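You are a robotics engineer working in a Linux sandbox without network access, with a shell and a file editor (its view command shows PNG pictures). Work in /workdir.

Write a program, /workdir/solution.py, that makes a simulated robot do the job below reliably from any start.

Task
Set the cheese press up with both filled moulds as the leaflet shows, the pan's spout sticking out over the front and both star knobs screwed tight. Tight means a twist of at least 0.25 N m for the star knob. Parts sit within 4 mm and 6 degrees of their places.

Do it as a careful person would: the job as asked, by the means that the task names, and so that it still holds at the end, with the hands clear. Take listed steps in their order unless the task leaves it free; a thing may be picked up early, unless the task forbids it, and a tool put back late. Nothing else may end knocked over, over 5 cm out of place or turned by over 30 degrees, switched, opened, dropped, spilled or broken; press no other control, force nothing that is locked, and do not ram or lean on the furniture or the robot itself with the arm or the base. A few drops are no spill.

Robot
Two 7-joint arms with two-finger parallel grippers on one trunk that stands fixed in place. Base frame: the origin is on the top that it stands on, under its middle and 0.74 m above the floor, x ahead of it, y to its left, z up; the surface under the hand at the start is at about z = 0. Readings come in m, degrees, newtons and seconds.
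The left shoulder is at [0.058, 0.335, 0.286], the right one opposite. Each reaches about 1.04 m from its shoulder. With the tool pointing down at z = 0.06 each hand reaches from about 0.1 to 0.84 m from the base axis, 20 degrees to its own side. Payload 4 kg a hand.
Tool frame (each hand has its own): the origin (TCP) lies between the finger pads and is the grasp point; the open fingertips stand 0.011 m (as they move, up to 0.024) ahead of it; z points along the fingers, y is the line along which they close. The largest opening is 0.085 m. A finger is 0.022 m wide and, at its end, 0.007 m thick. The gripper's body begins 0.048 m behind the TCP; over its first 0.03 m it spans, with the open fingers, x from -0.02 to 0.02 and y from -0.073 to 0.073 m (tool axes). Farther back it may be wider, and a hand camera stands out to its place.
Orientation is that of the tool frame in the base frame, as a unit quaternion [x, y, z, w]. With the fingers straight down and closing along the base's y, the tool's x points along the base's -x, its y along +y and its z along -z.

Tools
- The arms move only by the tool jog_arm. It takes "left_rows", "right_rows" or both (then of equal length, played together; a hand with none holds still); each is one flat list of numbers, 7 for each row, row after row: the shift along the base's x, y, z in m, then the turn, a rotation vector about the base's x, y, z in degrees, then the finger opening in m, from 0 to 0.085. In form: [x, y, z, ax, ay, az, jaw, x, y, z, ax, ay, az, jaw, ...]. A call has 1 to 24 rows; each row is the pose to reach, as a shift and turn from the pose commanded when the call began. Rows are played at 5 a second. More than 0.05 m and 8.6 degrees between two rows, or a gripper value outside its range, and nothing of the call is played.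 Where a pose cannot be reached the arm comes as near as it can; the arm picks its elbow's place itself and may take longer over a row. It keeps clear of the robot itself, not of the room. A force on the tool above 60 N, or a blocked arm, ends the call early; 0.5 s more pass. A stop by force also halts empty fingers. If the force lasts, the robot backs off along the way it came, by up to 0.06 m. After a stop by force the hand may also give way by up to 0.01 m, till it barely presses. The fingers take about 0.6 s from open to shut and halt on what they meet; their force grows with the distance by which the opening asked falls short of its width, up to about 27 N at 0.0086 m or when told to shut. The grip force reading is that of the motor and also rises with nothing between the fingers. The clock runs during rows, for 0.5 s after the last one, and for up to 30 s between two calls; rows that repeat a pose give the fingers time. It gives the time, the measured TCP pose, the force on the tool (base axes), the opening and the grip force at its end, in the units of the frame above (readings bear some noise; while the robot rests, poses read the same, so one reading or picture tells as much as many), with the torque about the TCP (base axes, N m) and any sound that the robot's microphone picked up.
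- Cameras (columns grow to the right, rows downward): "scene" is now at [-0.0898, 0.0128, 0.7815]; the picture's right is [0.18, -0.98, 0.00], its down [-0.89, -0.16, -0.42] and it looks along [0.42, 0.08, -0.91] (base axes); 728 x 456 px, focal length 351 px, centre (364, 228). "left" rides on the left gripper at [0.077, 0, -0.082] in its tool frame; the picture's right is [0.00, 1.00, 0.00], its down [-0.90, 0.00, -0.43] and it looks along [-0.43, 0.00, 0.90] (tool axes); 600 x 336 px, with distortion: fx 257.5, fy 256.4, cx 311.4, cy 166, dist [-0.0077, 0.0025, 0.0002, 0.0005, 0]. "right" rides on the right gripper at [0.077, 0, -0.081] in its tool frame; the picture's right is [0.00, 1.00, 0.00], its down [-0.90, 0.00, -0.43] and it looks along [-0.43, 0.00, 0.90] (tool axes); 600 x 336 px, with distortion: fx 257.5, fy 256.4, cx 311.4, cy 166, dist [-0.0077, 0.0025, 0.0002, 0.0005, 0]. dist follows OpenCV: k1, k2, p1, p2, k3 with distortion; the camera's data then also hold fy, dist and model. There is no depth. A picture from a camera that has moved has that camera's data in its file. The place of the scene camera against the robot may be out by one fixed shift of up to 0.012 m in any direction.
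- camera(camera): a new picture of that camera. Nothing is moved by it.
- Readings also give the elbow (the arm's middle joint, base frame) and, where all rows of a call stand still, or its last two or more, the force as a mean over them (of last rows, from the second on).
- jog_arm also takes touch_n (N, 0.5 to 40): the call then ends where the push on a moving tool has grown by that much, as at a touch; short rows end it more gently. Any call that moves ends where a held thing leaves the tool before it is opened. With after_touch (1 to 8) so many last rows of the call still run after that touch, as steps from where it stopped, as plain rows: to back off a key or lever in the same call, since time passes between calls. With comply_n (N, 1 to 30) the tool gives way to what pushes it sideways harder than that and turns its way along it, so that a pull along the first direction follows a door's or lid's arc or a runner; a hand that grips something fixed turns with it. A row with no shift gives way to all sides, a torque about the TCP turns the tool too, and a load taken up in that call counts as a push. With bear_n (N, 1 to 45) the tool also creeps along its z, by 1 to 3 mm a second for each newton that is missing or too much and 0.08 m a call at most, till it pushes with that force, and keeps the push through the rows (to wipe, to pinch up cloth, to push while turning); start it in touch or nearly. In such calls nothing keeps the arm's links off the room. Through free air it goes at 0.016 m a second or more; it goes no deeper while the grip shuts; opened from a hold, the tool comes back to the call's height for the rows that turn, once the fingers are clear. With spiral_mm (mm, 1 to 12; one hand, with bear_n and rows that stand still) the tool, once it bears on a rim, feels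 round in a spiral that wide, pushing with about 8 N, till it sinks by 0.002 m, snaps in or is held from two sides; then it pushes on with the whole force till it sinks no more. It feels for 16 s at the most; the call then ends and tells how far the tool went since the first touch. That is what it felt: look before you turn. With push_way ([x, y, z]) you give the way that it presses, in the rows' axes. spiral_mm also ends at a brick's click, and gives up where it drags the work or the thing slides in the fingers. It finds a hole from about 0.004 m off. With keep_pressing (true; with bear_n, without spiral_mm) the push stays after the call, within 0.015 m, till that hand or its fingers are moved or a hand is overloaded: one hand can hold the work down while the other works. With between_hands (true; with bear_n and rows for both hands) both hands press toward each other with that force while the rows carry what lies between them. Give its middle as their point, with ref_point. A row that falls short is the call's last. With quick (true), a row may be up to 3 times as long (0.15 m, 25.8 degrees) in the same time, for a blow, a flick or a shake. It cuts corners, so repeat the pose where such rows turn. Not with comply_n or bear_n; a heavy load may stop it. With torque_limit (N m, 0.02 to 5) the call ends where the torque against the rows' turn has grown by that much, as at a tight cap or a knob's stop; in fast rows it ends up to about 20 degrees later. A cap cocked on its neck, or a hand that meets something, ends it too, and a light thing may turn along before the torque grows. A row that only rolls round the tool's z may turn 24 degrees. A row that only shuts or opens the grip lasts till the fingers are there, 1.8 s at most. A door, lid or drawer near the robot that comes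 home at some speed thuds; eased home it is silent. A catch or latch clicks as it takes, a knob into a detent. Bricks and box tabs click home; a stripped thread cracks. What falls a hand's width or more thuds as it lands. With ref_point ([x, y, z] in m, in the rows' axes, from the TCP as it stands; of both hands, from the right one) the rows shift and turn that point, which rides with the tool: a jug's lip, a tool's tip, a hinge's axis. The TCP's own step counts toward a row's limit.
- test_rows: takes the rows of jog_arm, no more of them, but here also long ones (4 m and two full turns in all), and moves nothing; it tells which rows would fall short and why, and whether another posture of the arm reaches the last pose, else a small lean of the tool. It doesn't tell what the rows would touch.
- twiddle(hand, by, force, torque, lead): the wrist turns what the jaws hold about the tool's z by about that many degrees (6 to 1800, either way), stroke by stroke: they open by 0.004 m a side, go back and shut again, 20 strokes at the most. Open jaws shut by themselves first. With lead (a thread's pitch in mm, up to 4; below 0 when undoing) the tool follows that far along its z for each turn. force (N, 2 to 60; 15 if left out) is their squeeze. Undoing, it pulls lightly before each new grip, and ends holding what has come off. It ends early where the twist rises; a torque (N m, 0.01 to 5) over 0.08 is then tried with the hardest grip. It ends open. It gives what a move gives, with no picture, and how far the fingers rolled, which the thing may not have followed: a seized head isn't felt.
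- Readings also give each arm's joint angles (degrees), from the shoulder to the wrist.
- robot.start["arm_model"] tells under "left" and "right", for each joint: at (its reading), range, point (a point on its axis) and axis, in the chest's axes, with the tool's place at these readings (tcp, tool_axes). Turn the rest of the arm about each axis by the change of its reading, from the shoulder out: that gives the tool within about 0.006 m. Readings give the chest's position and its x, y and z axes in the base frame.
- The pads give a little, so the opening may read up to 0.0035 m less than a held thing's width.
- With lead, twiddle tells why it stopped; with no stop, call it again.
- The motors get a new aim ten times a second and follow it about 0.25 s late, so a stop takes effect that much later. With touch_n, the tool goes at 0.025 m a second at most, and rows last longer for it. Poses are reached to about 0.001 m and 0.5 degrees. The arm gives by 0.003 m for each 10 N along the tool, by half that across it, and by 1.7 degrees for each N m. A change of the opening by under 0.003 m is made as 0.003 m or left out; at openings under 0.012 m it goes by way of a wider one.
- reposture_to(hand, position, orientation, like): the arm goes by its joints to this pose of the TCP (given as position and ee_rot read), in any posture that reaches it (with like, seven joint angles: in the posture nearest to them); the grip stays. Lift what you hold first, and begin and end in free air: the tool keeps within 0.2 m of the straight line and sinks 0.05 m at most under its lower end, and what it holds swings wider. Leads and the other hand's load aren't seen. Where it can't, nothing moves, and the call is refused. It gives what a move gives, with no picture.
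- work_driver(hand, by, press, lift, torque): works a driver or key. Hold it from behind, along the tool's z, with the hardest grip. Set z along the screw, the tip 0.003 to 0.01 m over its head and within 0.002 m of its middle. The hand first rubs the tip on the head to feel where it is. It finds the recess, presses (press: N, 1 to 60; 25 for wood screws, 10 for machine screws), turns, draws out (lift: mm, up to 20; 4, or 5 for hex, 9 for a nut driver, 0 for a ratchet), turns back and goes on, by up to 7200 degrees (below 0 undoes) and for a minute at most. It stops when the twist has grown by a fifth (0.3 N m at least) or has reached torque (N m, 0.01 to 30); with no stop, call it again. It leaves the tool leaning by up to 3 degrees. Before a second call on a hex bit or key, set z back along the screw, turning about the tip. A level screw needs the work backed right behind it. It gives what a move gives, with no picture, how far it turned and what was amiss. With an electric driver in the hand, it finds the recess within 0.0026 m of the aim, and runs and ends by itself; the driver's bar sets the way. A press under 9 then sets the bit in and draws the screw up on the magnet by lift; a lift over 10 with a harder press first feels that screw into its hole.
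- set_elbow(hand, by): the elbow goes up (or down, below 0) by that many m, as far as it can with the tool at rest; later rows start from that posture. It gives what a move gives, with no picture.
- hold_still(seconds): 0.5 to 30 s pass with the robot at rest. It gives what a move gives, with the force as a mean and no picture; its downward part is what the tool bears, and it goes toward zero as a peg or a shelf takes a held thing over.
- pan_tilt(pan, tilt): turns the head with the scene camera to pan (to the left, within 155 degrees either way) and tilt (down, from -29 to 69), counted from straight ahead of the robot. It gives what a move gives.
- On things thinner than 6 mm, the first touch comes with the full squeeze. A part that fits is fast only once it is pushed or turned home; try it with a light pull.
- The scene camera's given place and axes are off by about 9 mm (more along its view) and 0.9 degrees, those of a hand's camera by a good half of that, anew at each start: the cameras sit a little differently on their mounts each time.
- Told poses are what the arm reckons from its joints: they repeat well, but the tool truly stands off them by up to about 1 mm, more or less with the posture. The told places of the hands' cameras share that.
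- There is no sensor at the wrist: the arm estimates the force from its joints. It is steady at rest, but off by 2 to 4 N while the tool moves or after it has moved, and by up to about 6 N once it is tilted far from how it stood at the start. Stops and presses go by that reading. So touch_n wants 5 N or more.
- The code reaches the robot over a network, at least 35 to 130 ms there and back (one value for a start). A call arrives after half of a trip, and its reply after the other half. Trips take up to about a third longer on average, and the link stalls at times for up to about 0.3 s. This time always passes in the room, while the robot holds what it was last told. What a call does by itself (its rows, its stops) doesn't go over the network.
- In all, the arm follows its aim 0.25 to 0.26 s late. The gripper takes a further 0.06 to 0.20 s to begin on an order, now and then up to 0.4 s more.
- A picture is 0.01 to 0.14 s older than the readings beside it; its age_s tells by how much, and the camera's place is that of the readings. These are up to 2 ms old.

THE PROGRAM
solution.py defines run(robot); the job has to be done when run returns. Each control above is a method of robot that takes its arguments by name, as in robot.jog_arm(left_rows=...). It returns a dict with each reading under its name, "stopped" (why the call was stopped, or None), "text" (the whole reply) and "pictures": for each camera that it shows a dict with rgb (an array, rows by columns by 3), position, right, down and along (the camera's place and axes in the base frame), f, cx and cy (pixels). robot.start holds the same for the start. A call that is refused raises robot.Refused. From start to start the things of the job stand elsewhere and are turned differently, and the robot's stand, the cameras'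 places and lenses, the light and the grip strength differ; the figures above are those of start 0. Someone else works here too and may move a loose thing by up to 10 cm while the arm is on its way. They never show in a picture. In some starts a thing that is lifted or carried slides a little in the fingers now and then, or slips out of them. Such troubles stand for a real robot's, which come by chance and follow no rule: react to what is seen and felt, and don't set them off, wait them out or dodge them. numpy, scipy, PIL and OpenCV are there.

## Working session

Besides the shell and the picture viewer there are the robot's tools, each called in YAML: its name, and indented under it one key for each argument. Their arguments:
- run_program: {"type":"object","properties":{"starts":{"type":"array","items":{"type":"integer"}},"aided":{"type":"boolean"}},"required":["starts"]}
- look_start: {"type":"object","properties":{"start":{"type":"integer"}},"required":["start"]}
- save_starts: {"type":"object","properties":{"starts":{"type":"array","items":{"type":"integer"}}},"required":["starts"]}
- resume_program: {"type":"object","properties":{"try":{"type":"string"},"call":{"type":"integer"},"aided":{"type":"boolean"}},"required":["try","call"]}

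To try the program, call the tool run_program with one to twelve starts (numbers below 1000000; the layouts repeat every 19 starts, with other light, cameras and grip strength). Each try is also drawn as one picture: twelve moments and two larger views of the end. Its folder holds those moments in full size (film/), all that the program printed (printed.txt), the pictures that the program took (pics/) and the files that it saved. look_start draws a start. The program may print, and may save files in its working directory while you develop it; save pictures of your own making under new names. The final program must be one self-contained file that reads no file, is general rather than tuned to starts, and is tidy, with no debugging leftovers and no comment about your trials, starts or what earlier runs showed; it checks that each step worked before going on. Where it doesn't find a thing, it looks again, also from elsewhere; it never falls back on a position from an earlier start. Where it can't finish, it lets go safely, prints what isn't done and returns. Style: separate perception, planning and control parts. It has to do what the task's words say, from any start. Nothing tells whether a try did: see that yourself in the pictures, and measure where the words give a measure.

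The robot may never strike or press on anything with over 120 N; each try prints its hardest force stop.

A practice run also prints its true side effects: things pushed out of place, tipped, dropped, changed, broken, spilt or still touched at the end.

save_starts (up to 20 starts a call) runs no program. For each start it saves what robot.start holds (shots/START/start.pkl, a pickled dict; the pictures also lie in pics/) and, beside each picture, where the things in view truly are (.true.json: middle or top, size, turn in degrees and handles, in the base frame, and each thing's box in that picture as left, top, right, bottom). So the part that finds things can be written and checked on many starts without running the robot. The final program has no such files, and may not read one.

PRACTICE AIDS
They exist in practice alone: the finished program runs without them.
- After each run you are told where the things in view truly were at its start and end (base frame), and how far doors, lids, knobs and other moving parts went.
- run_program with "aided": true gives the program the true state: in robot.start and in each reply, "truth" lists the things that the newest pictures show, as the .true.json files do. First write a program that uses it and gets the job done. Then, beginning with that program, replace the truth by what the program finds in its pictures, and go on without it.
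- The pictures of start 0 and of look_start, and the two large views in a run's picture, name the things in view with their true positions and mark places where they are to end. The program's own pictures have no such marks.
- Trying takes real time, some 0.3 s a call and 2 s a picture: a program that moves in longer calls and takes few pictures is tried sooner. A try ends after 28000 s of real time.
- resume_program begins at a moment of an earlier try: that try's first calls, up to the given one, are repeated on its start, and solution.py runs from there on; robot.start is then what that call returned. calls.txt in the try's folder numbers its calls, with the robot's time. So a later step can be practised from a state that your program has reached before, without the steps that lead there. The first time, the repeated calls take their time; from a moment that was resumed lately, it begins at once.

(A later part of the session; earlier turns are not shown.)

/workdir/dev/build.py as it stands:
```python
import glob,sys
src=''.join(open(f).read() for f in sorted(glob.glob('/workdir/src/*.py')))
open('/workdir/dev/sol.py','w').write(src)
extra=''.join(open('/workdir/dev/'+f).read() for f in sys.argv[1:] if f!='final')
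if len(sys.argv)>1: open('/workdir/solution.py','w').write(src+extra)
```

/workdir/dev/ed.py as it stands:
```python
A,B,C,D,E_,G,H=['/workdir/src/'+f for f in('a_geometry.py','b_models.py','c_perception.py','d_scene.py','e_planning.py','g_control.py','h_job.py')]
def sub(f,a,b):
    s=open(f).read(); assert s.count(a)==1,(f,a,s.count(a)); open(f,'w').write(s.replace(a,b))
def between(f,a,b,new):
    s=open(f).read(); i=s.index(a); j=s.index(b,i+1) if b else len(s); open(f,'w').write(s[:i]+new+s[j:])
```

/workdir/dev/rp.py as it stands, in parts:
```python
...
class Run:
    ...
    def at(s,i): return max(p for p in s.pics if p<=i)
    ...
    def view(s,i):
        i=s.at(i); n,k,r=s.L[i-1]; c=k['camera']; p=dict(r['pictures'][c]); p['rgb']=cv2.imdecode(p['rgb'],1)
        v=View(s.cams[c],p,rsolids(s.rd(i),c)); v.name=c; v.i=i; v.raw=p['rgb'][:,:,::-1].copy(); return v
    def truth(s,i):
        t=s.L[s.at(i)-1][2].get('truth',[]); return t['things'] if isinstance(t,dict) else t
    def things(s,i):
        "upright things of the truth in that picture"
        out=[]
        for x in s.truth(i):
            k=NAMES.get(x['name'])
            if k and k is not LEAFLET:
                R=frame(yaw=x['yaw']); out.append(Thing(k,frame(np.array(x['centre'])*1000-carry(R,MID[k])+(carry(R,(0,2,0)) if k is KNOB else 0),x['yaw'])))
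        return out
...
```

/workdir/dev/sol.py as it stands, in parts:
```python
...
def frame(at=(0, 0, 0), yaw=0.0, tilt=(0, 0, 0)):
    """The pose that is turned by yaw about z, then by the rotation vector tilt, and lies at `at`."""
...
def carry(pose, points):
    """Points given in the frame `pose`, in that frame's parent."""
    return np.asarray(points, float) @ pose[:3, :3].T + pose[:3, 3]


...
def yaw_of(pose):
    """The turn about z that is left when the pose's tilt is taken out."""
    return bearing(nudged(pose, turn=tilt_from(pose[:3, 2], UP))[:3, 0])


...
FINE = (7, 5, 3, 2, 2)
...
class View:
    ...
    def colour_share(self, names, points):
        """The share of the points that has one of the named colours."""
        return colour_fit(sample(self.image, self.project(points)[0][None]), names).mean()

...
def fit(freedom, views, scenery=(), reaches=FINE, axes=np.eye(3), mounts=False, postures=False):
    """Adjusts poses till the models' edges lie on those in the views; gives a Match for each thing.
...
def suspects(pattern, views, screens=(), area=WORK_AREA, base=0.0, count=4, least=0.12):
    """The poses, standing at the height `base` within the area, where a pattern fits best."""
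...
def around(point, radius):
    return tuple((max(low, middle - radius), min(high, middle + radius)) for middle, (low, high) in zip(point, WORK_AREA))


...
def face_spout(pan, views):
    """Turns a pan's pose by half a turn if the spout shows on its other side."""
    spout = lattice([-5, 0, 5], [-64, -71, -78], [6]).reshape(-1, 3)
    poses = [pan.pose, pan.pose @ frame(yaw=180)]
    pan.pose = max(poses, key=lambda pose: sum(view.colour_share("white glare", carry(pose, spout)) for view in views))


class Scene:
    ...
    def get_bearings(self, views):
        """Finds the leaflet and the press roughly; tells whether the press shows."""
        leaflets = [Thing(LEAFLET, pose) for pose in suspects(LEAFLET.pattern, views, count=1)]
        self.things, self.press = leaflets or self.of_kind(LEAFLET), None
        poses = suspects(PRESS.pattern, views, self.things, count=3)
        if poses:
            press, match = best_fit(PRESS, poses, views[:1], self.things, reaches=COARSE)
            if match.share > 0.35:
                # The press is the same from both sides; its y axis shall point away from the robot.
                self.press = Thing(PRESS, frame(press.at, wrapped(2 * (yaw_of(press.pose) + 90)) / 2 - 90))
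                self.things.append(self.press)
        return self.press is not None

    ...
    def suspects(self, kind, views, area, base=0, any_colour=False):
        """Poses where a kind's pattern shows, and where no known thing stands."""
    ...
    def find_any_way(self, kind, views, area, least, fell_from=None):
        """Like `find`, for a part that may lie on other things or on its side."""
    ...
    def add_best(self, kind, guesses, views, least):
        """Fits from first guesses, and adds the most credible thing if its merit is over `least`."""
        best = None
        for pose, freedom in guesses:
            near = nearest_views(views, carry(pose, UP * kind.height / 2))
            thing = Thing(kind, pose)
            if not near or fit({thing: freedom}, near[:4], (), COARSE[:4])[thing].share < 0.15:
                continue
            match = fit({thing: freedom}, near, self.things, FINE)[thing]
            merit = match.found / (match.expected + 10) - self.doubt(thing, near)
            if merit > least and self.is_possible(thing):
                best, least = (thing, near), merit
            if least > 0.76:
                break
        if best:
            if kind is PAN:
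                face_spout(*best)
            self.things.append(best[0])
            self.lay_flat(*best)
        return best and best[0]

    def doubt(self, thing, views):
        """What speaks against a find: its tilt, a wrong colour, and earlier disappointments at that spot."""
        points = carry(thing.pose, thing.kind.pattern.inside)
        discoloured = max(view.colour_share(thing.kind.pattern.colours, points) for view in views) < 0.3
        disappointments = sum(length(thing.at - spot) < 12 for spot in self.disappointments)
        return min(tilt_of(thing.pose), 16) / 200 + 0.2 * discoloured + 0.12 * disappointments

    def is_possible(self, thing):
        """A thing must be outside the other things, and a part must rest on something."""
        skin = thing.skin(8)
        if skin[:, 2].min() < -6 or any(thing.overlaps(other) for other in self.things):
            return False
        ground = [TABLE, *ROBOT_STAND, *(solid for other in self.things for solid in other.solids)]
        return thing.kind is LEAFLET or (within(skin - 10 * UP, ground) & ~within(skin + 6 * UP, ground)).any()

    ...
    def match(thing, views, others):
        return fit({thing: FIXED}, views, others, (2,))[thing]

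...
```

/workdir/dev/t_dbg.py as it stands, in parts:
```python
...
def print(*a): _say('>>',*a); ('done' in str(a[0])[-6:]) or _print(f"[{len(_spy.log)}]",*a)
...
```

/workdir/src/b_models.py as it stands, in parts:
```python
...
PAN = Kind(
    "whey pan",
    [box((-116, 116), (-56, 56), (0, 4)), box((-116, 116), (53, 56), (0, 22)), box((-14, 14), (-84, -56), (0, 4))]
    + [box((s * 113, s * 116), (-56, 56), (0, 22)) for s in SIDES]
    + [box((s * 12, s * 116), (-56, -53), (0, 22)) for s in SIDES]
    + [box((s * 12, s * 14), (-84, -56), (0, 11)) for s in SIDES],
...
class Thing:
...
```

```bash
cd /workdir && cat dev/t_dbg.py dev/t_drop.py dev/rp.py dev/q2.py; ls runs/018_start34; cat runs/018_start34/printed.txt | head -40
```

```text
# ---- development wrapper (not part of the final program)
import pickle, time, traceback
np.set_printoptions(suppress=True,linewidth=200,precision=1)
_NAMES={'whey pan':PAN,'draining grid':GRID,'filled cheese mould':MOULD,'wooden follower':FOLLOWER,'thick washer':WASHER,'press beam':BEAM,'star knob':KNOB}
_MID={PAN:(0,-14,11),GRID:(0,0,15),MOULD:(0,0,31),FOLLOWER:(0,0,20),WASHER:(0,0,3),BEAM:(0,0,11),KNOB:(0,0,14)}
class _Spy:
    def __init__(s,robot): s._r=robot; s.start=robot.start; s.Refused=robot.Refused; s.log=[('start',{},robot.start)]; s.truth=[]
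    def __getattr__(s,n):
        def f(**k):
            try: r=getattr(s._r,n)(**k)
            except s._r.Refused as e:
                s.log.append((n,k,('refused',str(e)))); raise
            keep=dict(r)
            if n!='camera': keep.pop('pictures',None)
            else: keep['pictures']={c:{**p,'rgb':cv2.imencode('.png',np.ascontiguousarray(p['rgb']))[1]} for c,p in r['pictures'].items()}
            s.log.append((n,k,keep))
            if r.get('truth'):
                t=r['truth']; s.truth=(t['things'] if isinstance(t,dict) else t)+s.truth[:30]
            if n=='twiddle' or 'spiral_mm' in k or r.get('stopped') or any('heard' in q or 'sound' in q for q in r):
                h=k.get('hand') or ('left' if 'left_rows' in k else 'right')
                _say('  *',n,[l[:110] for l in r['text'].split('\n') if not l.startswith(('left_','right_','chest','head','time','left joints','right joints'))],np.array(r.get(h+'_position',0))*1000,r.get(h+'_ft_force'))
            return r
        return f
_LINES=[]
def _say(*a): _LINES.append(f"[{len(_spy.log)}] "+' '.join(str(x) for x in a))
def _err(t):
    T=[x for x in _spy.truth[:14] if _NAMES.get(x['name']) is t.kind]
    if not T: return ''
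    c=carry(t.pose,_MID[t.kind]); x=min(T,key=lambda x:length(np.array(x['centre'])*1000-c))
    return f"err{c-np.array(x['centre'])*1000} tilt {tilt_of(t.pose):.1f}/{x['tilt']}"
def _wrap(cls,name,after):
    f=getattr(cls,name)
    def g(self,*a,**k):
        r=f(self,*a,**k); after(self,r,*a); return r
    setattr(cls,name,g)
def _pl(T): return f"({T[0,3]:.1f},{T[1,3]:.1f},{T[2,3]:.1f}) y{yaw_of(T):.1f} t{tilt_of(T):.1f}"
def _m(S,t,V): return [f"{m.share:.2f}/{m.expected:.0f}" for m in (S.match(t,[v],S.without(t)) for v in V)]
_wrap(Scene,'confirm',lambda S,r,t,V,*a:_say(' confirm',t.kind.name,r,_pl(t.pose),_m(S,t,V),_err(t)))
_wrap(Scene,'fit_held',lambda S,r,t,V,*a:_say(' held',r,_pl(t.pose),_m(S,t,V),_err(t),'slack',V[0].slack[:3]))
_wrap(Scene,'add_best',lambda S,r,k,*a:_say(' find',k.name,r and _pl(r.pose)))
_wrap(Arm,'lower',lambda A,r,t:_say(' lower left',round(r,1),A.tool[:2,3]-t[:2,3],A.reading('ft_force')))
_wrap(Arm,'take',lambda A,r,p,g:_say(' take',round(A.opening,1),A.reading('joint angles')))
_wrap(Arm,'load_is_fast',lambda A,r:_say(' fast',r,_pl(A.load.pose)))
_wrap(Job,'plan',lambda J,r,s:_say('plan',s.kind.name,_pl(r[0].pose),r[1].hand,'lean',round(tilt_of(r[1].grasp.pose@DOWN)),'to',_pl(r[1].goal),'open',r[1].grasp.opening,'cost',round(r[1].cost,2),'t',J.rig.readings['time_s']))
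_run=run; _print=print
def print(*a): _say('>>',*a); ('done' in str(a[0])[-6:]) or _print(f"[{len(_spy.log)}]",*a)
def run(robot):
    global _spy
    _spy=_Spy(robot); t0=time.process_time()
    try: _run(_spy)
    except Exception: _print(traceback.format_exc()[-1500:])
    finally:
        _print('cpu',round(time.process_time()-t0),'calls',len(_spy.log))
        open('trace.txt','w').write('\n'.join(_LINES)+'\n'); pickle.dump(_spy.log,open('log.pkl','wb'))

_rng=np.random.default_rng(); _dropped=set(); _follow=Arm.follow
_ODDS={PAN:.45,GRID:.45,MOULD:.35,FOLLOWER:.5,BEAM:.8,WASHER:.6,KNOB:.9}
_set=Job.serve
def _serve(J,seat):
    global _seat
    _seat=seat; return _set(J,seat)
Job.serve=_serve
def _fol(arm,way):
    if arm.load and _seat not in _dropped:
        _dropped.add(_seat)
        if _rng.random()<_ODDS[arm.load.kind]:
            places=[]
            for a,b in itertools.pairwise(way):
                if np.abs(b-a).max()>0.05: places+=places[-1:]+list(in_between(a,b,26,6))
            T=tool_frames(np.array(places)); k=int(_rng.integers(2,len(T)))
            if k>4: arm.play(T[:k-4])
            T=T[max(0,k-4):k+1]; rows=arm._rows(T); r=rows[arm.hand+'_rows']; w=min(arm.opening+14,85)
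            for j in range(max(0,len(T)-3),len(T)): r[7*j+6]=w/1000
            part,arm.load=arm.load,None
            arm.rig.call('jog_arm',**rows); arm.aim=arm.tool; arm.jaw=w; part.pose=arm.tool@arm.grip
            raise Loss(part,f'INJECTED at {part.at.round()} row {k}/{len(places)}')
    _follow(arm,way)
Arm.follow=_fol
_hunt=Workplace.hunt
def _h(W,kind,*a):
    try: _hunt(W,kind,*a)
    finally:
        t=W.scene.things[-1]; _say(' hunted',t.kind.name,_pl(t.pose),_err(t))
Workplace.hunt=_h
"""Offline helpers on the log of a run: views by call number, with the calibration redone from the survey."""
from tools import *
import glob,os
NAMES={'whey pan':PAN,'draining grid':GRID,'filled cheese mould':MOULD,'wooden follower':FOLLOWER,'thick washer':WASHER,'press beam':BEAM,'star knob':KNOB,'leaflet':LEAFLET}
MID={PAN:(0,-14,11),GRID:(0,0,15),MOULD:(0,0,31),FOLLOWER:(0,0,20),WASHER:(0,0,3),BEAM:(0,0,11),KNOB:(0,0,14),LEAFLET:(0,0,133)}
KN={k.name:k for k in (*STOCK,PRESS,BRUSH,LEAFLET)}
class Run:
    def __init__(s,name,calib=True):
        s.dir=sorted(glob.glob(f'/workdir/runs/{name}'))[-1]; s.L=pickle.load(open(s.dir+'/log.pkl','rb'))
        s.cams={c:Camera() for c in ('scene','left','right')}
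        s.pics=[i+1 for i,(n,k,r) in enumerate(s.L) if n=='camera']
        s.survey=[s.view(i) for i in s.pics[1:18]]
        if calib:
            f=s.dir+'/calib.pkl'; s.S=Scene()
            if not os.path.exists(f):
                s.S.get_bearings(s.survey[:1]); s.S.calibrate(s.survey); s.S.take_stock(s.survey); s.S.refine(s.survey)
                pickle.dump(([(t.kind.name,t.pose) for t in s.S.things],{c:k.mount for c,k in s.cams.items()}),open(f,'wb'))
            T,M=pickle.load(open(f,'rb')); s.S.things=[Thing(KN[n],p) for n,p in T]; s.S.press=s.S.things[0]
            for c in M: s.cams[c].mount=M[c]
    def at(s,i): return max(p for p in s.pics if p<=i)
    def rd(s,i): return next(r for n,k,r in s.L[:i][::-1] if isinstance(r,dict) and 'left_position' in r)
    def view(s,i):
        i=s.at(i); n,k,r=s.L[i-1]; c=k['camera']; p=dict(r['pictures'][c]); p['rgb']=cv2.imdecode(p['rgb'],1)
        v=View(s.cams[c],p,rsolids(s.rd(i),c)); v.name=c; v.i=i; v.raw=p['rgb'][:,:,::-1].copy(); return v
    def truth(s,i):
        t=s.L[s.at(i)-1][2].get('truth',[]); return t['things'] if isinstance(t,dict) else t
    def things(s,i):
        "upright things of the truth in that picture"
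        out=[]
        for x in s.truth(i):
            k=NAMES.get(x['name'])
            if k and k is not LEAFLET:
                R=frame(yaw=x['yaw']); out.append(Thing(k,frame(np.array(x['centre'])*1000-carry(R,MID[k])+(carry(R,(0,2,0)) if k is KNOB else 0),x['yaw'])))
        return out
if __name__=='__main__':
    R=Run(sys.argv[1],False); cols=int(sys.argv[2]); sc=float(sys.argv[3]); ims=[];lab=[]
    for a in sys.argv[4:]:
        for i in ([p for p in R.pics if int(a.split('-')[0])<=p<=int(a.split('-')[1])] if '-' in a else [int(a)]):
            v=R.view(i); ims.append(v.raw[:336,64:664].copy() if v.name=='scene' else v.raw); lab.append(f'{v.i} {v.name}')
    mont(ims,'/workdir/v/a.png',cols,sc,lab)
"python q2.py RUN kind a b x y z : hunts offline in the views a..b"
from rp import *
R=Run(sys.argv[1]); S=R.S; kind=next(k for k in STOCK if sys.argv[2] in k.name); a,b=map(int,sys.argv[3:5]); at=list(map(float,sys.argv[5:8]))
V=[R.view(i) for i in R.pics if a<=i<=b]
T=[]
for v in V:
    for t in R.things(v.i):
        if not any(u.kind is t.kind and length(u.at-t.at)<10 for u in T): T.append(t)
lost=min((t for t in T if t.kind is kind),key=lambda t:length(t.at[:2]-at[:2]))
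S.things=[t for t in S.things if t.kind in (PRESS,PEG_BOARD,BRUSH,LEAFLET)]+[t for t in T if t is not lost]
t0=time.time(); r=S.find_any_way(kind,V,around(at,170),0.58,frame(at,float(sys.argv[8]) if len(sys.argv)>8 else 0))
print('truth',lost.at.round(1),'found',r and (r.at.round(1),round(tilt_of(r.pose),1),S.match(r,V,S.without(r))),round(time.time()-t0,1),'s')
calls.txt
film
film.png
log.pkl
pics
printed.txt
solution.py
trace.txt
[105] whey pan: INJECTED at [286. 332. 170.] row 16/34
[135] whey pan: it is not where it was
[250] whey pan: it is not where it was
[435] whey pan: it is not where it was
[613] Giving up: a whey pan is nowhere to be seen
[613] Not done: whey pan, draining grid, cheese mould, cheese mould, follower, follower, beam, washer, washer, star knob, star knob
cpu 327 calls 613
```

```bash
cd /workdir/dev && cat ../runs/018_start34/trace.txt | cut -c1-200 | sed -n 14,50p; python rp.py 018_start34 3 0.8 100-135
```

```text
[82] plan whey pan (256.6,425.6,0.0) y-66.1 t0.0 left lean 12 to (314.8,50.3,30.0) y-90.0 t0.0 open 24 cost 0.95 t 103.6
[90]  confirm whey pan True (256.3,423.3,0.0) y-65.9 t0.0 ['0.88/97'] err[ 0.5 -1.4  0. ] tilt 0.0/0
[95]  confirm whey pan True (256.2,423.3,0.0) y-66.0 t0.0 ['0.84/83'] err[ 0.4 -1.4  0. ] tilt 0.0/0
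[101]  lower left -0.8 [-0.6  0.3] [0.2 0.7 0.3]
[102]  take 2.9 [-15.7  31.9  -6.3 137.6  49.   20.   28.9]
[105]   * jog_arm ['heard: thud'] [340.7 327.3 203.4] [0.4, -0.4, 0.4]
[105] >> whey pan: INJECTED at [286. 332. 170.] row 16/34
[122]  find whey pan (282.5,356.6,0.0) y-89.9 t0.0
[122]  hunted whey pan (282.5,356.6,0.0) y-89.9 t0.0 err[-0.5  0.5  0. ] tilt 0.0/0
[122] plan whey pan (282.5,356.6,0.0) y-89.9 t0.0 left lean 12 to (314.8,50.3,30.0) y-90.0 t0.0 open 24 cost 0.67 t 171.7
[130]  confirm whey pan True (282.1,358.1,0.0) y-90.1 t0.0 ['0.89/97'] err[-0.9  2.1  0. ] tilt 0.0/0
[135]  confirm whey pan False (282.1,358.1,0.0) y-90.1 t0.0 ['0.00/85'] err[-53.9 -74.9   0. ] tilt 0.0/0
[135] >> whey pan: it is not where it was
[153]  find whey pan None
[169]  find whey pan None
[242]  find whey pan (732.8,-546.6,124.7) y-32.1 t50.3
[242]  hunted whey pan (732.8,-546.6,124.7) y-32.1 t50.3 err[ 401.5 -994.3  110. ] tilt 50.3/0
[242] plan whey pan (732.8,-546.6,124.7) y-32.1 t50.3 right lean 24 to (240.0,460.0,10.0) y120.0 t0.0 open 24 cost 1.92 t 331.9
[250]  confirm whey pan False (732.8,-546.6,124.7) y-32.1 t50.3 ['0.02/88'] err[ 401.5 -994.3  110. ] tilt 50.3/0
[250] >> whey pan: it is not where it was
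[267]  find whey pan None
[283]  find whey pan None
[355]  find whey pan None
[427]  find whey pan (685.5,0.1,199.9) y-92.8 t60.5
[427]  hunted whey pan (685.5,0.1,199.9) y-92.8 t60.5 err[ 347.  -431.8  182.2] tilt 60.5/0
[427] plan whey pan (685.5,0.1,199.9) y-92.8 t60.5 left lean 12 to (240.0,460.0,10.0) y0.0 t0.0 open 24 cost 0.32 t 616.0
[435]  confirm whey pan False (685.5,0.1,199.9) y-92.8 t60.5 ['0.20/69'] err[ 347.  -431.8  182.2] tilt 60.5/0
[435] >> whey pan: it is not where it was
[452]  find whey pan None
[468]  find whey pan None
[541]  find whey pan None
[613]  find whey pan None
[613]  hunted washer (633.7,185.9,0.0) y0.0 t0.0 err[-0.3  0.9  0. ] tilt 0.0/0
[613] >> Giving up: a whey pan is nowhere to be seen
[613] >> Not done: whey pan, draining grid, cheese mould, cheese mould, follower, follower, beam, washer, washer, star knob, star knob
```

View /workdir/v/a.png

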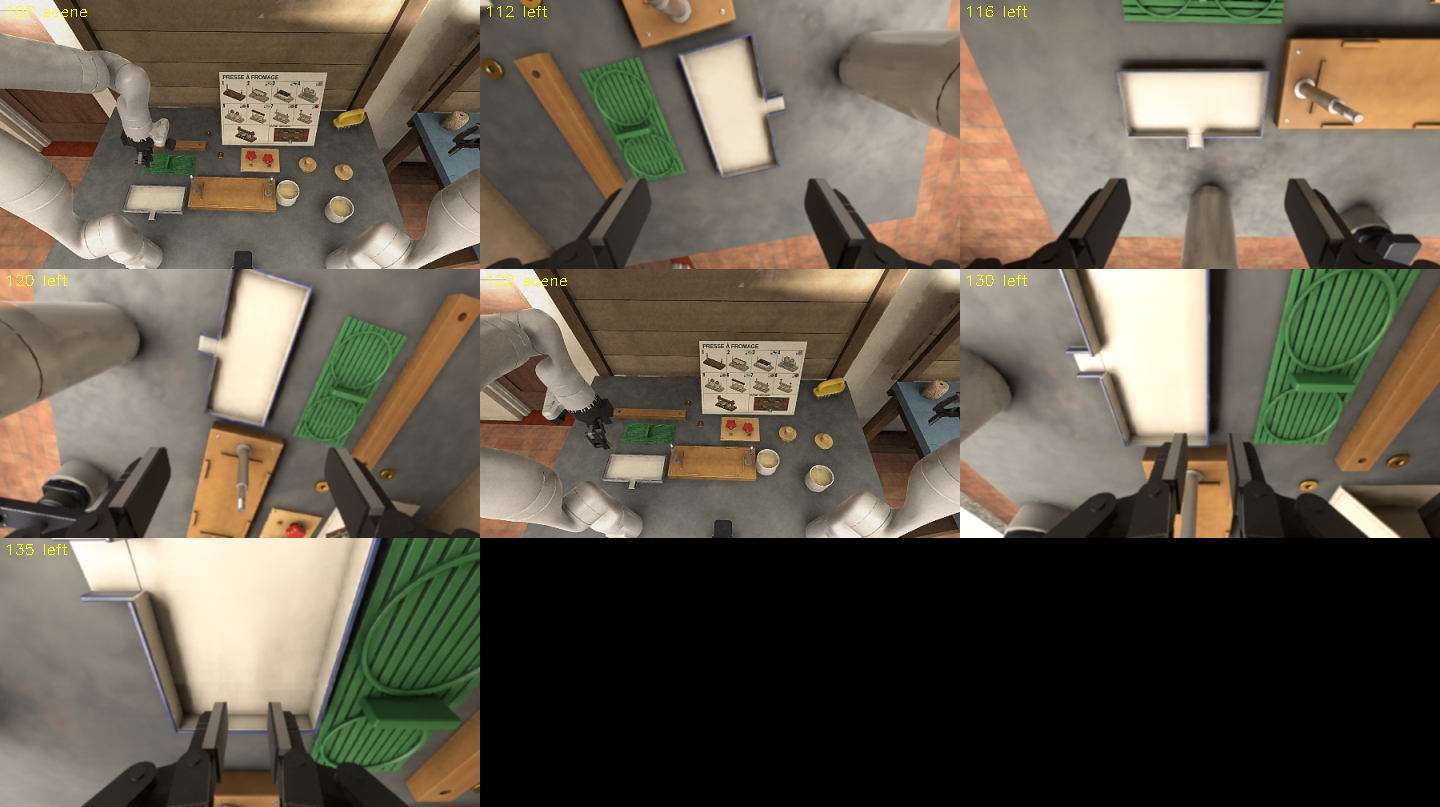

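```bash
cd /workdir/dev && python rp.py 018_start34 3 0.8 136-169; python - <<'E'
from rp import *
R=Run('018_start34')
for i in (122,137,153,169):
    print(i,[(x['name'],np.round(np.array(x['centre'])*1000,1).tolist(),x['yaw'],x['tilt']) for x in R.truth(i) if x['name'] in('whey pan','draining grid')])
print([(t.kind.name,t.at.round(1),round(yaw_of(t.pose),1)) for t in R.S.things])
E
```

```text
122 [('whey pan', [269.0, 356.0, 11.0], -90.0, 0), ('draining grid', [456.0, 339.0, 15.0], -91.0, 0)]
137 [('whey pan', [322.0, 433.0, 11.0], -90.0, 0), ('draining grid', [456.0, 339.0, 15.0], -91.0, 0)]
153 [('whey pan', [322.0, 433.0, 11.0], -90.0, 0), ('draining grid', [456.0, 339.0, 15.0], -91.0, 0)]
169 [('whey pan', [322.0, 433.0, 11.0], -90.0, 0), ('draining grid', [456.0, 339.0, 15.0], -91.0, 0)]
[('press', array([314.8,  50.3,   0. ]), np.float64(-90.0)), ('brush', array([ 716., -480.,    0.]), np.float64(120.0)), ('leaflet', array([ 669.1, -101.7,    0. ]), np.float64(-89.1)), ('peg board', array([490.3, -59.6,   0. ]), np.float64(90.1)), ('beam', array([556.1, 352.6,   0. ]), np.float64(89.8)), ('whey pan', array([256.6, 425.6,   0. ]), np.float64(-66.1)), ('draining grid', array([455.3, 339.1,   0. ]), np.float64(88.8)), ('cheese mould', array([ 254.3, -351.9,    0. ]), np.float64(0.0)), ('cheese mould', array([ 315.7, -162.6,    0. ]), np.float64(0.0)), ('follower', array([ 470.7, -265.4,    0. ]), np.float64(0.0)), ('follower', array([ 438.1, -413.8,    0. ]), np.float64(0.0)), ('star knob', array([481.5, -92.1,   8. ]), np.float64(30.0)), ('star knob', array([495.5, -19.3,   8. ]), np.float64(-36.0)), ('washer', array([513.4, 117.7,   0. ]), np.float64(0.0)), ('washer', array([633.7, 185.9,   0. ]), np.float64(0.0))]
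```

View /workdir/v/a.png

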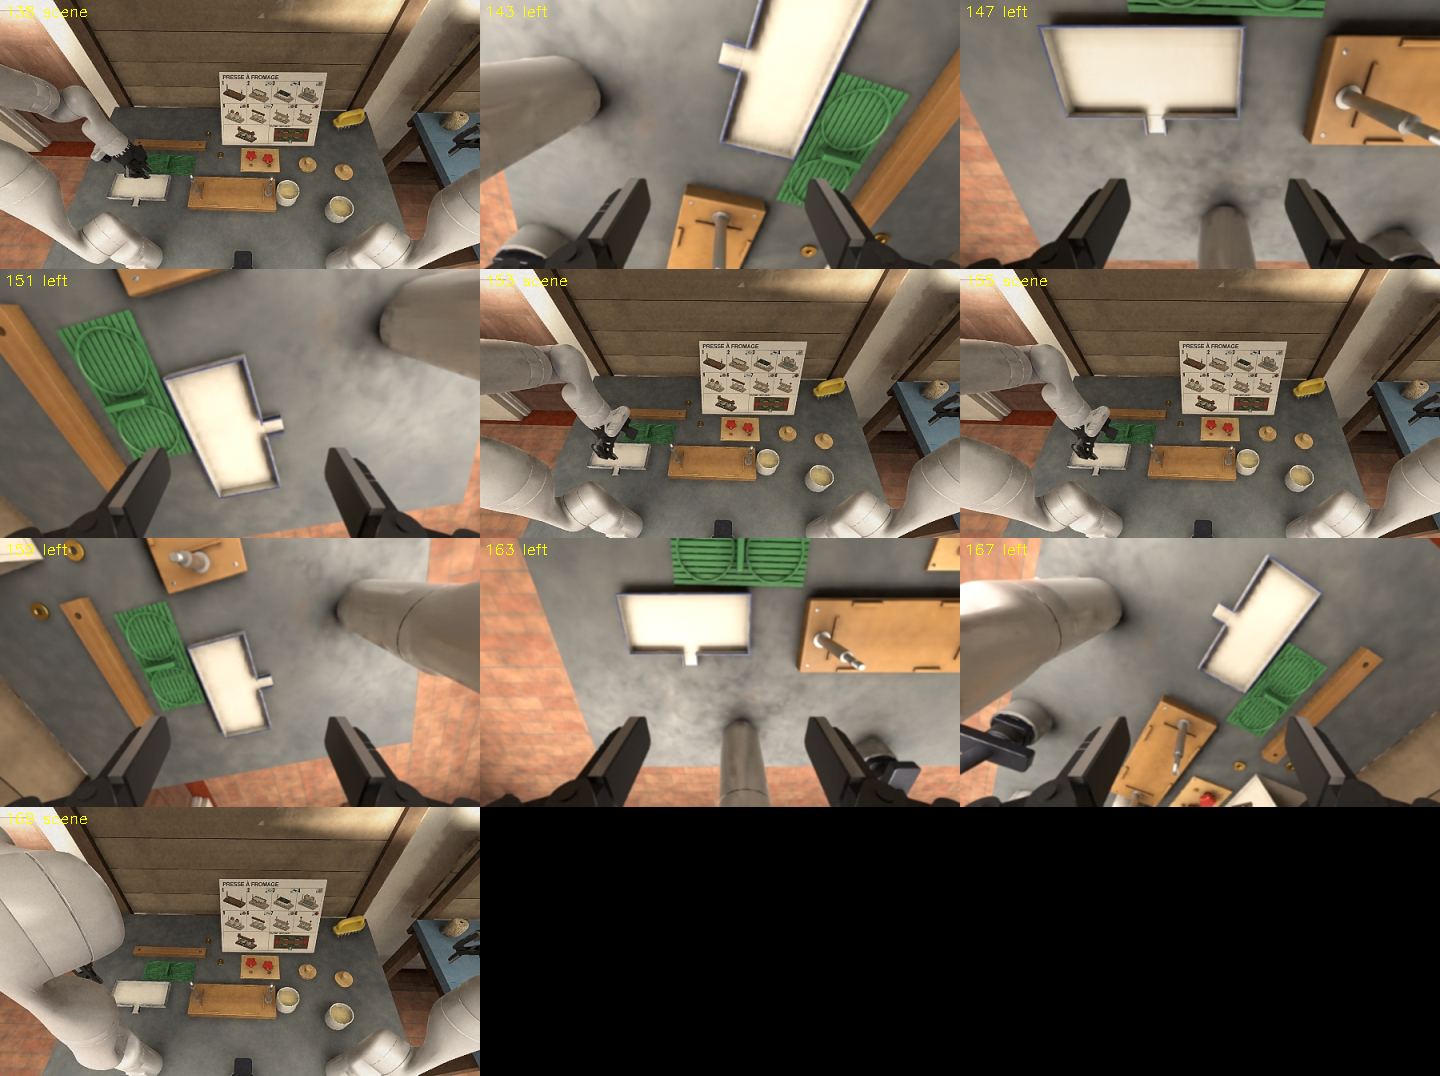

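```bash
cd /workdir/dev && cat ../src/c_perception.py
```

```text
# ======================================================================================
# Perception
# ======================================================================================

WORK_AREA = ((20.0, 800.0), (-720.0, 780.0))

# How far a pose may be from its first guess: shifts along x, y, z and turns about them.
FIXED = np.zeros(6)
LEVEL = np.array([30, 30, 0, 0, 0, 30.0])
FREE = np.array([30, 30, 15, 25, 25, 30.0])
ON_THREAD = np.array([1, 1, 6, 0, 0, 30.0])
HELD_FAST = np.array([2, 1.0, 0.6, 0.4, 0.6, 1.5])
HELD_LOOSELY = np.array([8, 1.5, 5, 2, 10, 4])
MOUNT_ERROR = np.array([6, 6, 8, 0.7, 0.7, 0.7])
POSTURE_ERROR = np.array([0.6, 0.6, 0.4, 0.08, 0.08, 0.08])

COARSE = (14, 10, 7, 5, 3, 2, 2)
FINE = (7, 5, 3, 2, 2)
WEAKEST_EDGE = 0.035


@dataclass(eq=False)
class Camera:
    """What is learnt about a camera: the error of its mount, and the colour that the table has in it."""

    mount: np.ndarray = field(default_factory=lambda: np.zeros(6))
    greys: list = field(default_factory=list)


class View:
    """A picture without distortion and colour cast, with the pose it was taken from."""

    def __init__(self, camera, picture, robot_solids):
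        self.camera = camera
        self.robot_solids = [solid.grown(2.5) for solid in robot_solids]
        self.slack = np.zeros(6)
        self.told = frame(np.array(picture["position"]) * 1000)
        axes = np.column_stack([picture["right"], picture["down"], picture["along"]])
        self.told[:3, :3] = Rotation.from_matrix(axes).as_matrix()
        self.focal = np.array([picture["f"], picture.get("fy", picture["f"])])
        self.centre = np.array([picture["cx"], picture["cy"]]) - 0.5
        image = np.asarray(picture["rgb"], np.float32)
        self.size = np.array(image.shape[1::-1])
        if "dist" in picture:
            lens = np.array([[self.focal[0], 0, self.centre[0]], [0, self.focal[1], self.centre[1]], [0, 0, 1]])
            maps = cv2.initUndistortRectifyMap(lens, np.array(picture["dist"]), None, lens, self.size, cv2.CV_32FC1)
            image = cv2.remap(image, *maps, cv2.INTER_CUBIC, borderMode=cv2.BORDER_REPLICATE)
        self.image = np.maximum(cv2.GaussianBlur(image, (0, 0), 0.6), 0)
        self.image /= self._table_colour()

    def _table_colour(self):
        """The table is the commonest dull grey; its hue is pooled over all pictures of the camera."""
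        points = lattice(np.arange(80, 720, 8), np.arange(-520, 520, 8), [0.0]).reshape(-1, 3)
        pixels, shown = self.project(points)
        shown[shown] = ~hidden(points[shown], self.pose[:3, 3], self.robot_solids)
        colours = self.image[pixels[shown, 1].astype(int), pixels[shown, 0].astype(int)]
        colours = colours[(np.ptp(colours, axis=1) < 0.25 * colours.max(1)) & (colours.mean(1) > 25)]
        if len(colours) > 100:
            colours = colours[colours.mean(1) < 1.6 * np.percentile(colours.mean(1), 25)]
            self.camera.greys.append(np.median(colours, axis=0))
        greys = np.array(self.camera.greys or [np.full(3, 85.0)])
        hue = np.median(greys / greys.mean(1, keepdims=True), axis=0)
        return (hue * np.mean([greys[-1].mean(), np.median(greys.mean(1))])).astype(np.float32)

    @property
    def pose(self):
        error = self.camera.mount + self.slack
        return self.told @ frame(error[:3], tilt=error[3:])

    def project(self, points):
        """The pixels of points, and whether they are in the picture."""
        local = carry(inverse(self.pose), points)
        pixels = local[..., :2] / np.maximum(local[..., 2:], 1.0) * self.focal + self.centre
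        return pixels, (local[..., 2] > 20) & (pixels > 2).all(-1) & (pixels < self.size - 3).all(-1)

    def rays(self, pixels):
        flat = (pixels - self.centre) / self.focal
        return np.concatenate([flat, np.ones_like(flat[..., :1])], axis=-1) @ self.pose[:3, :3].T

    def colour_share(self, names, points):
        """The share of the points that has one of the named colours."""
        return colour_fit(sample(self.image, self.project(points)[0][None]), names).mean()

    def open_pixels(self, solids):
        """1 for the pixels that show neither the robot nor one of the solids, else 0."""
        pixels = lattice(np.arange(2, self.size[1], 4), np.arange(2, self.size[0], 4))[..., ::-1]
        eye, rays = self.pose[:3, 3], self.rays(pixels)
        covered = hidden(eye + 2000 * rays, eye, self.robot_solids + solids)
        return cv2.resize(np.float32(~ndimage.binary_dilation(covered)), self.size, interpolation=cv2.INTER_NEAREST)


def colour_fit(image, names):
    red, green, blue = np.log(image + 0.04).transpose(2, 0, 1)
    values = red - green, green - blue, np.log(image.mean(2) + 0.04)
    total = 0
    for name in names.split():
        fits = [0.5 + np.minimum(value - low, high - value) / 0.08 for value, (low, high) in zip(values, COLOURS[name])]
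        total += np.clip(fits, 0, 1).prod(0)
    return np.minimum(total, 1).astype(np.float32)


def sample(image, pixels):
    pixels = np.clip(pixels, -10, 5000).astype(np.float32)
    return cv2.remap(image, pixels[..., 0], pixels[..., 1], cv2.INTER_LINEAR, borderMode=cv2.BORDER_REPLICATE)


# ---- Fitting models to the edges in pictures -----------------------------------------


class Edges:
    """The edges of a thing that should show in a view, and where the picture has them."""

    def __init__(self, thing, view, others):
        self.thing, self.view = thing, view
        eye = view.pose[:3, 3]
        columns = []
        for wall in thing.kind.walls:
            edges = wall.edges(carry(inverse(thing.pose), eye))
            columns.append((*edges, np.tile(wall.tint, (len(edges[0]), 1))))
        points, along, across, weights, tints = (np.concatenate(column) for column in zip(*columns))
        placed = carry(thing.pose, points)
        shown = view.project(placed)[1]
        if shown.any():
            own = [solid.grown(-1.0) for solid in thing.solids]
            shown[shown] = ~hidden(placed[shown], eye, view.robot_solids + others + own)
        self.points, self.along, self.across, self.tints = points[shown], along[shown], across[shown], tints[shown]
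        self.weights = weights[shown]

    def search(self, reach):
        """Looks across each edge, up to `reach` pixels either way, for the step in colour."""
        apparent = self.thing.kind.size * self.view.focal[0] / length(self.thing.at - self.view.pose[:3, 3])
        reach = int(np.clip(0.42 * apparent, 2, reach))
        pixels, ahead, aside = (
            self.view.project(carry(self.thing.pose, self.points + 0.1 * way))[0] for way in (0, self.along, self.across)
        )
        along = unit(ahead - pixels)
        normals = along @ [[0, -1], [1, 0]]
        self.normals = normals * np.where(((aside - pixels) * normals).sum(1) < 0, -1, 1)[:, None]
        offsets = np.arange(-reach - 1.5, reach + 1.51, 0.5)
        line = pixels[:, None] + self.normals[:, None] * offsets[:, None]
        profile = sum(sample(self.view.image, line + step * along[:, None]) for step in (-1, 0, 1)) / 3
        change = (profile[:, :-4] - profile[:, 4:]) / 2 / np.clip(profile.mean((1, 2)), 0.45, 1)[:, None, None]
        fall = np.where(self.tints.any(1)[:, None], np.einsum("nkc,nc->nk", change, self.tints), length(change) / 4)
        before, middle, after = fall[:, :-2], fall[:, 1:-1], fall[:, 2:]
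        offsets = offsets[3:-3]
        peaks = (middle >= before) & (middle > after) & (middle > WEAKEST_EDGE)
        merit = peaks * np.sqrt(np.abs(middle)) * np.exp(-0.7 * (offsets / reach) ** 2)
        best = np.arange(len(pixels)), merit.argmax(1)
        bend = np.minimum(before[best] - 2 * middle[best] + after[best], -1e-6)
        offset = offsets[best[1]] + np.clip(0.25 * (before[best] - after[best]) / bend, -0.25, 0.25)
        self.found = merit[best] > 0
        self.targets = pixels + self.normals * offset[:, None]

    def misfit(self):
        """Pixels from each model edge to the one found, the points, and pixels gained per mm that they move."""
        pose = self.view.pose
        placed = carry(self.thing.pose, self.points)
        local = carry(inverse(pose), placed)
        flat = local[:, :2] / local[:, 2:]
        slope = self.normals * self.view.focal / local[:, 2:]
        slope = np.column_stack([slope, -(slope * flat).sum(1)]) @ pose[:3, :3].T
        return ((self.targets - flat * self.view.focal - self.view.centre) * self.normals).sum(1), placed, slope

    def hits(self):
        misfit, _, slope = self.misfit()
        return self.weights * self.found * (np.abs(misfit) < np.maximum(1.2, 0.7 * length(slope)))


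@dataclass
class Match:
    """How much of a thing's edges should have shown, and how much of it did."""

    expected: float = 0.0
    found: float = 0.0

    @property
    def share(self):
        return self.found / (self.expected + 6.0)

    @property
    def good(self):
        return self.share > 0.5


def fit(freedom, views, scenery=(), reaches=FINE, axes=np.eye(3), mounts=False, postures=False):
    """Adjusts poses till the models' edges lie on those in the views; gives a Match for each thing.

    `freedom` tells for each thing how far it may go along `axes`. With `mounts` the cameras' mounts are
    adjusted too, with `postures` the small error of each single view. `scenery` may hide edges.
    """
    spreads = {thing: spread * [1, 1, 1, 1, 1, not thing.kind.round] for thing, spread in freedom.items()}
    spreads.update({view.camera: MOUNT_ERROR for view in views if mounts})
    spreads.update({view: POSTURE_ERROR for view in views if postures})
    slots = {owner: np.arange(6) + 6 * index for index, owner in enumerate(spreads)}
    spread = np.concatenate(list(spreads.values()))
    free = spread > 0
    state = np.concatenate([getattr(owner, "mount", getattr(owner, "slack", FIXED)) for owner in spreads])
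    everything = set(scenery) | set(freedom)
    for reach in reaches:
        all_edges = []
        for thing in freedom:
            others = [solid.grown(0.5) for other in everything - {thing} for solid in other.solids]
            all_edges += [edges for view in views if len((edges := Edges(thing, view, others)).points)]
        for edges in all_edges:
            edges.search(reach)
        for _ in range(3 if free.any() else 0):
            stiffness = np.diag(1 / np.maximum(spread, 1e-3) ** 2)
            pull = -stiffness @ state
            for edges in all_edges:
                slot, rows, misfit = _equations(edges, slots, axes)
                weights = edges.weights * edges.found / (1 + (misfit / max(0.5, reach / 4)) ** 2)
                stiffness[np.ix_(slot, slot)] += rows.T @ (rows * weights[:, None])
                pull[slot] += rows.T @ (misfit * weights)
            step = np.zeros(len(state))
            step[free] = np.linalg.solve(stiffness[np.ix_(free, free)], pull[free])
            state += step
            for owner, slot in slots.items():
                if isinstance(owner, Thing):
                    owner.pose = nudged(owner.pose, axes @ step[slot[:3]], axes @ step[slot[3:]])
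                else:
                    setattr(owner, "mount" if isinstance(owner, Camera) else "slack", state[slot].copy())
    matches = {thing: Match() for thing in freedom}
    for edges in all_edges:
        matches[edges.thing].expected += edges.weights.sum()
        matches[edges.thing].found += edges.hits().sum()
    return matches


def _equations(edges, slots, axes):
    """The unknowns that bear on some edges, how the edges move with them, and how far they are off."""
    misfit, points, slope = edges.misfit()
    eye = edges.view.pose
    slot, rows = [], []
    for owner, pivot, basis, sign in (
        (edges.thing, edges.thing.at, axes, 1),
        (edges.view.camera, eye[:3, 3], eye[:3, :3], -1),
        (edges.view, eye[:3, 3], eye[:3, :3], -1),
    ):
        if owner in slots:
            slot.append(slots[owner])
            rows += [sign * slope @ basis, sign * np.radians(np.cross(points - pivot, slope)) @ basis]
    return np.concatenate(slot), np.hstack(rows), misfit


def best_fit(kind, poses, views, scenery, freedom=LEVEL, reaches=FINE, axes=np.eye(3)):
    """Fits from each of several first guesses; gives the thing that fits best and its Match."""
    results = []
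    for pose in poses:
        thing = Thing(kind, pose)
        results.append((thing, fit({thing: freedom}, views, scenery, reaches, axes)[thing]))
    return max(results, key=lambda result: result[1].share)


# ---- Searching for things by their colour --------------------------------------------


def colour_plan(views, masks, colour_maps, xs, ys, z):
    """A colour's share in each cell of a level plane, from all views; nearer ones count more."""
    points = lattice(xs, ys, [z])[:, :, 0]
    total, weight = np.full(points.shape[:2], 0.25e-3), np.full(points.shape[:2], 1e-3)
    for view, mask, colour_map in zip(views, masks, colour_maps):
        pixels, shown = view.project(points)
        distance = np.maximum(length(points - view.pose[:3, 3]), 400)
        nearness = shown * sample(mask, pixels) * (view.focal[0] / distance) ** 2
        total += nearness * sample(colour_map, pixels)
        weight += nearness
    return total / weight


def suspects(pattern, views, screens=(), area=WORK_AREA, base=0.0, count=4, least=0.12):
    """The poses, standing at the height `base` within the area, where a pattern fits best."""
    points = np.vstack([pattern.inside, pattern.outside])
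    signs = np.concatenate([np.full(len(part), sign / len(part)) for part, sign in
                            ((pattern.inside, 1), (pattern.outside, -1))])
    rim = int(length(points[:, :2]).max() / pattern.cell) + 1
    xs, ys = (np.arange(low - rim * pattern.cell, high + rim * pattern.cell, pattern.cell) for low, high in area)
    solids = [solid.grown(4) for thing in screens for solid in thing.solids]
    masks = [view.open_pixels(solids) for view in views]
    colour_maps = [colour_fit(view.image, pattern.colours) for view in views]
    plans = {z: colour_plan(views, masks, colour_maps, xs, ys, z + base) for z in set(points[:, 2])}
    scores = np.zeros((len(pattern.yaws), len(xs) - 2 * rim, len(ys) - 2 * rim))
    for score, yaw in zip(scores, pattern.yaws):
        cells = rim + np.rint(carry(frame(yaw=yaw), points)[:, :2] / pattern.cell).astype(int)
        for (i, j), z, sign in zip(cells, points[:, 2], signs):
            score += sign * plans[z][i : i + score.shape[0], j : j + score.shape[1]]
    best = scores.max(0)
    peaks = np.argwhere((best == ndimage.maximum_filter(best, 9)) & (best > least))
    poses = []
    for i, j in sorted(peaks, key=lambda peak: -best[tuple(peak)]):
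        pose = frame((xs[rim + i], ys[rim + j], base), pattern.yaws[scores[:, i, j].argmax()])
        if len(poses) < count and all(apart(pose, other) > 5 * pattern.cell for other in poses):
            poses.append(pose)
    return poses
```

```bash
cd /workdir/dev && python - <<'E'
from rp import *
R=Run('018_start34'); S=R.S
V=[R.view(i) for i in R.pics if 136<=i<=153]
S.things=[t for t in S.things if t.kind is not PAN]
area=around((282,358),170)
for p in suspects(PAN.pattern,V,S.screens,area,0,40): print('raw',p[:3,3],yaw_of(p))
print([ (p[:3,3],yaw_of(p)) for p in S.suspects(PAN,V,area)])
t=Thing(PAN,frame((336,433,0),-90))
for v in V: print(v.name, v.colour_share('white',carry(t.pose,PAN.pattern.inside)), v.colour_share('white glare',carry(t.pose,PAN.pattern.inside)),S.match(t,[v],S.things))
print(S.is_possible(t), S.doubt(t,V))
E
```

```text
raw [340. 434.   0.] 90.0
raw [286. 476.   0.] 5.0
raw [280. 392.   0.] 170.0
raw [400. 386.   0.] 14.999999999999998
raw [124. 518.   0.] 125.00000000000001
raw [112. 464.   0.] 29.999999999999996
raw [112. 188.   0.] 14.999999999999998
[(array([340., 434.,   0.]), np.float64(90.0)), (array([286., 476.,   0.]), np.float64(5.0)), (array([280., 392.,   0.]), np.float64(170.0)), (array([400., 386.,   0.]), np.float64(14.999999999999998))]
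scene 0.8333333 0.8333333 Match(expected=np.float64(133.89999999999998), found=np.float64(131.89999999999998))
left 0.92956764 0.9480362 Match(expected=np.float64(93.6), found=np.float64(90.6))
left 0.72746223 0.72746223 Match(expected=np.float64(74.59999999999997), found=np.float64(63.699999999999974))
left 0.9795051 0.98319006 Match(expected=np.float64(147.69999999999996), found=np.float64(132.99999999999997))
scene 0.7916667 0.7916667 Match(expected=np.float64(126.39999999999999), found=np.float64(124.39999999999999))
True 0.0
```

```bash
cd /workdir/dev && python - <<'E'
from ed import *
sub(D,'''            match = fit({thing: freedom}, near, self.things, FINE)[thing]
            merit''','''            if kind is PAN:
                face_spout(thing, near)
            match = fit({thing: freedom}, near, self.things, FINE)[thing]
            merit''')
sub(D,'''            if kind is PAN:
                face_spout(*best)
            self.things.append''','''            self.things.append''')
E
cat > /tmp/t.py <<'E'
import sys; sys.path.insert(0,'/workdir/dev')
from rp import *
R=Run('018_start34'); S=R.S
V=[R.view(i) for i in R.pics if 136<=i<=153]
S.things=[t for t in S.things if t.kind is not PAN]
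r=S.find_any_way(PAN,V,around((282,358),170),.58,frame((282,358,0),-90)); print(r and (r.at,yaw_of(r.pose)))
E
python /tmp/t.py; python build.py; python /tmp/t.py; cat tools.py | head -30
```

```text
None
(array([336.26, 433.85,   0.  ]), np.float64(-89.85703290778416))
import sys,pickle,json,time
sys.path.insert(0,'/workdir/dev')
from sol import *
import sol
from mont import mont
np.set_printoptions(suppress=True,linewidth=170,precision=2)
def tool_pose(r,h):
    T=frame(np.array(r[h+'_position'])*1000); T[:3,:3]=Rotation.from_quat(r[h+'_ee_rot']).as_matrix(); return T
def rsolids(r,cam):
    S=list(ROBOT_STAND)
    for h in HANDS:
        T=tool_pose(r,h); w=r[h+'_gripper_width']*1000
        S+=[s.moved(T) for s in (finger_solids(w) if h==cam else hand_solids(w))]+arm_solids(h,np.array(r[h+'_elbow'])*1000,T)
    return S
def overlay(view,things,sc=2,crop=None,scenery=()):
    im=np.clip(view.image[:,:,::-1]*85,0,255).astype(np.uint8)
    im=cv2.resize(im,None,fx=sc,fy=sc,interpolation=cv2.INTER_CUBIC); P=[]
    for t in things:
        e=Edges(t,view,[s.grown(.5) for o in set(things)|set(scenery) if o is not t for s in o.solids])
        if not len(e.points): continue
        e.search(2); h=e.hits(); uv=view.project(carry(t.pose,e.points))[0]; P.append(uv)
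        for u,k in zip((uv+.5)*sc-.5,h):
            cv2.circle(im,(int(u[0]*8),int(u[1]*8)),6,(0,255,0) if k==1 else (255,255,0) if k>0 else (255,0,255),-1,cv2.LINE_AA,3)
    if crop and P:
        uv=np.vstack(P); a=np.clip(((uv.min(0)-crop)*sc).astype(int),0,None); b=((uv.max(0)+crop)*sc).astype(int); im=im[a[1]:b[1],a[0]:b[0]]
    return im
def show(T): return f"({T[0,3]:.1f},{T[1,3]:.1f},{T[2,3]:.1f}) yaw {yaw_of(T):.1f} tilt {tilt_of(T):.1f}"
def load_log(path,cams):
    return [View(cams[c],r['pictures'][c],rsolids(rd,c)) for t,c,r,rd in pickle.load(open(path,'rb'))]
```

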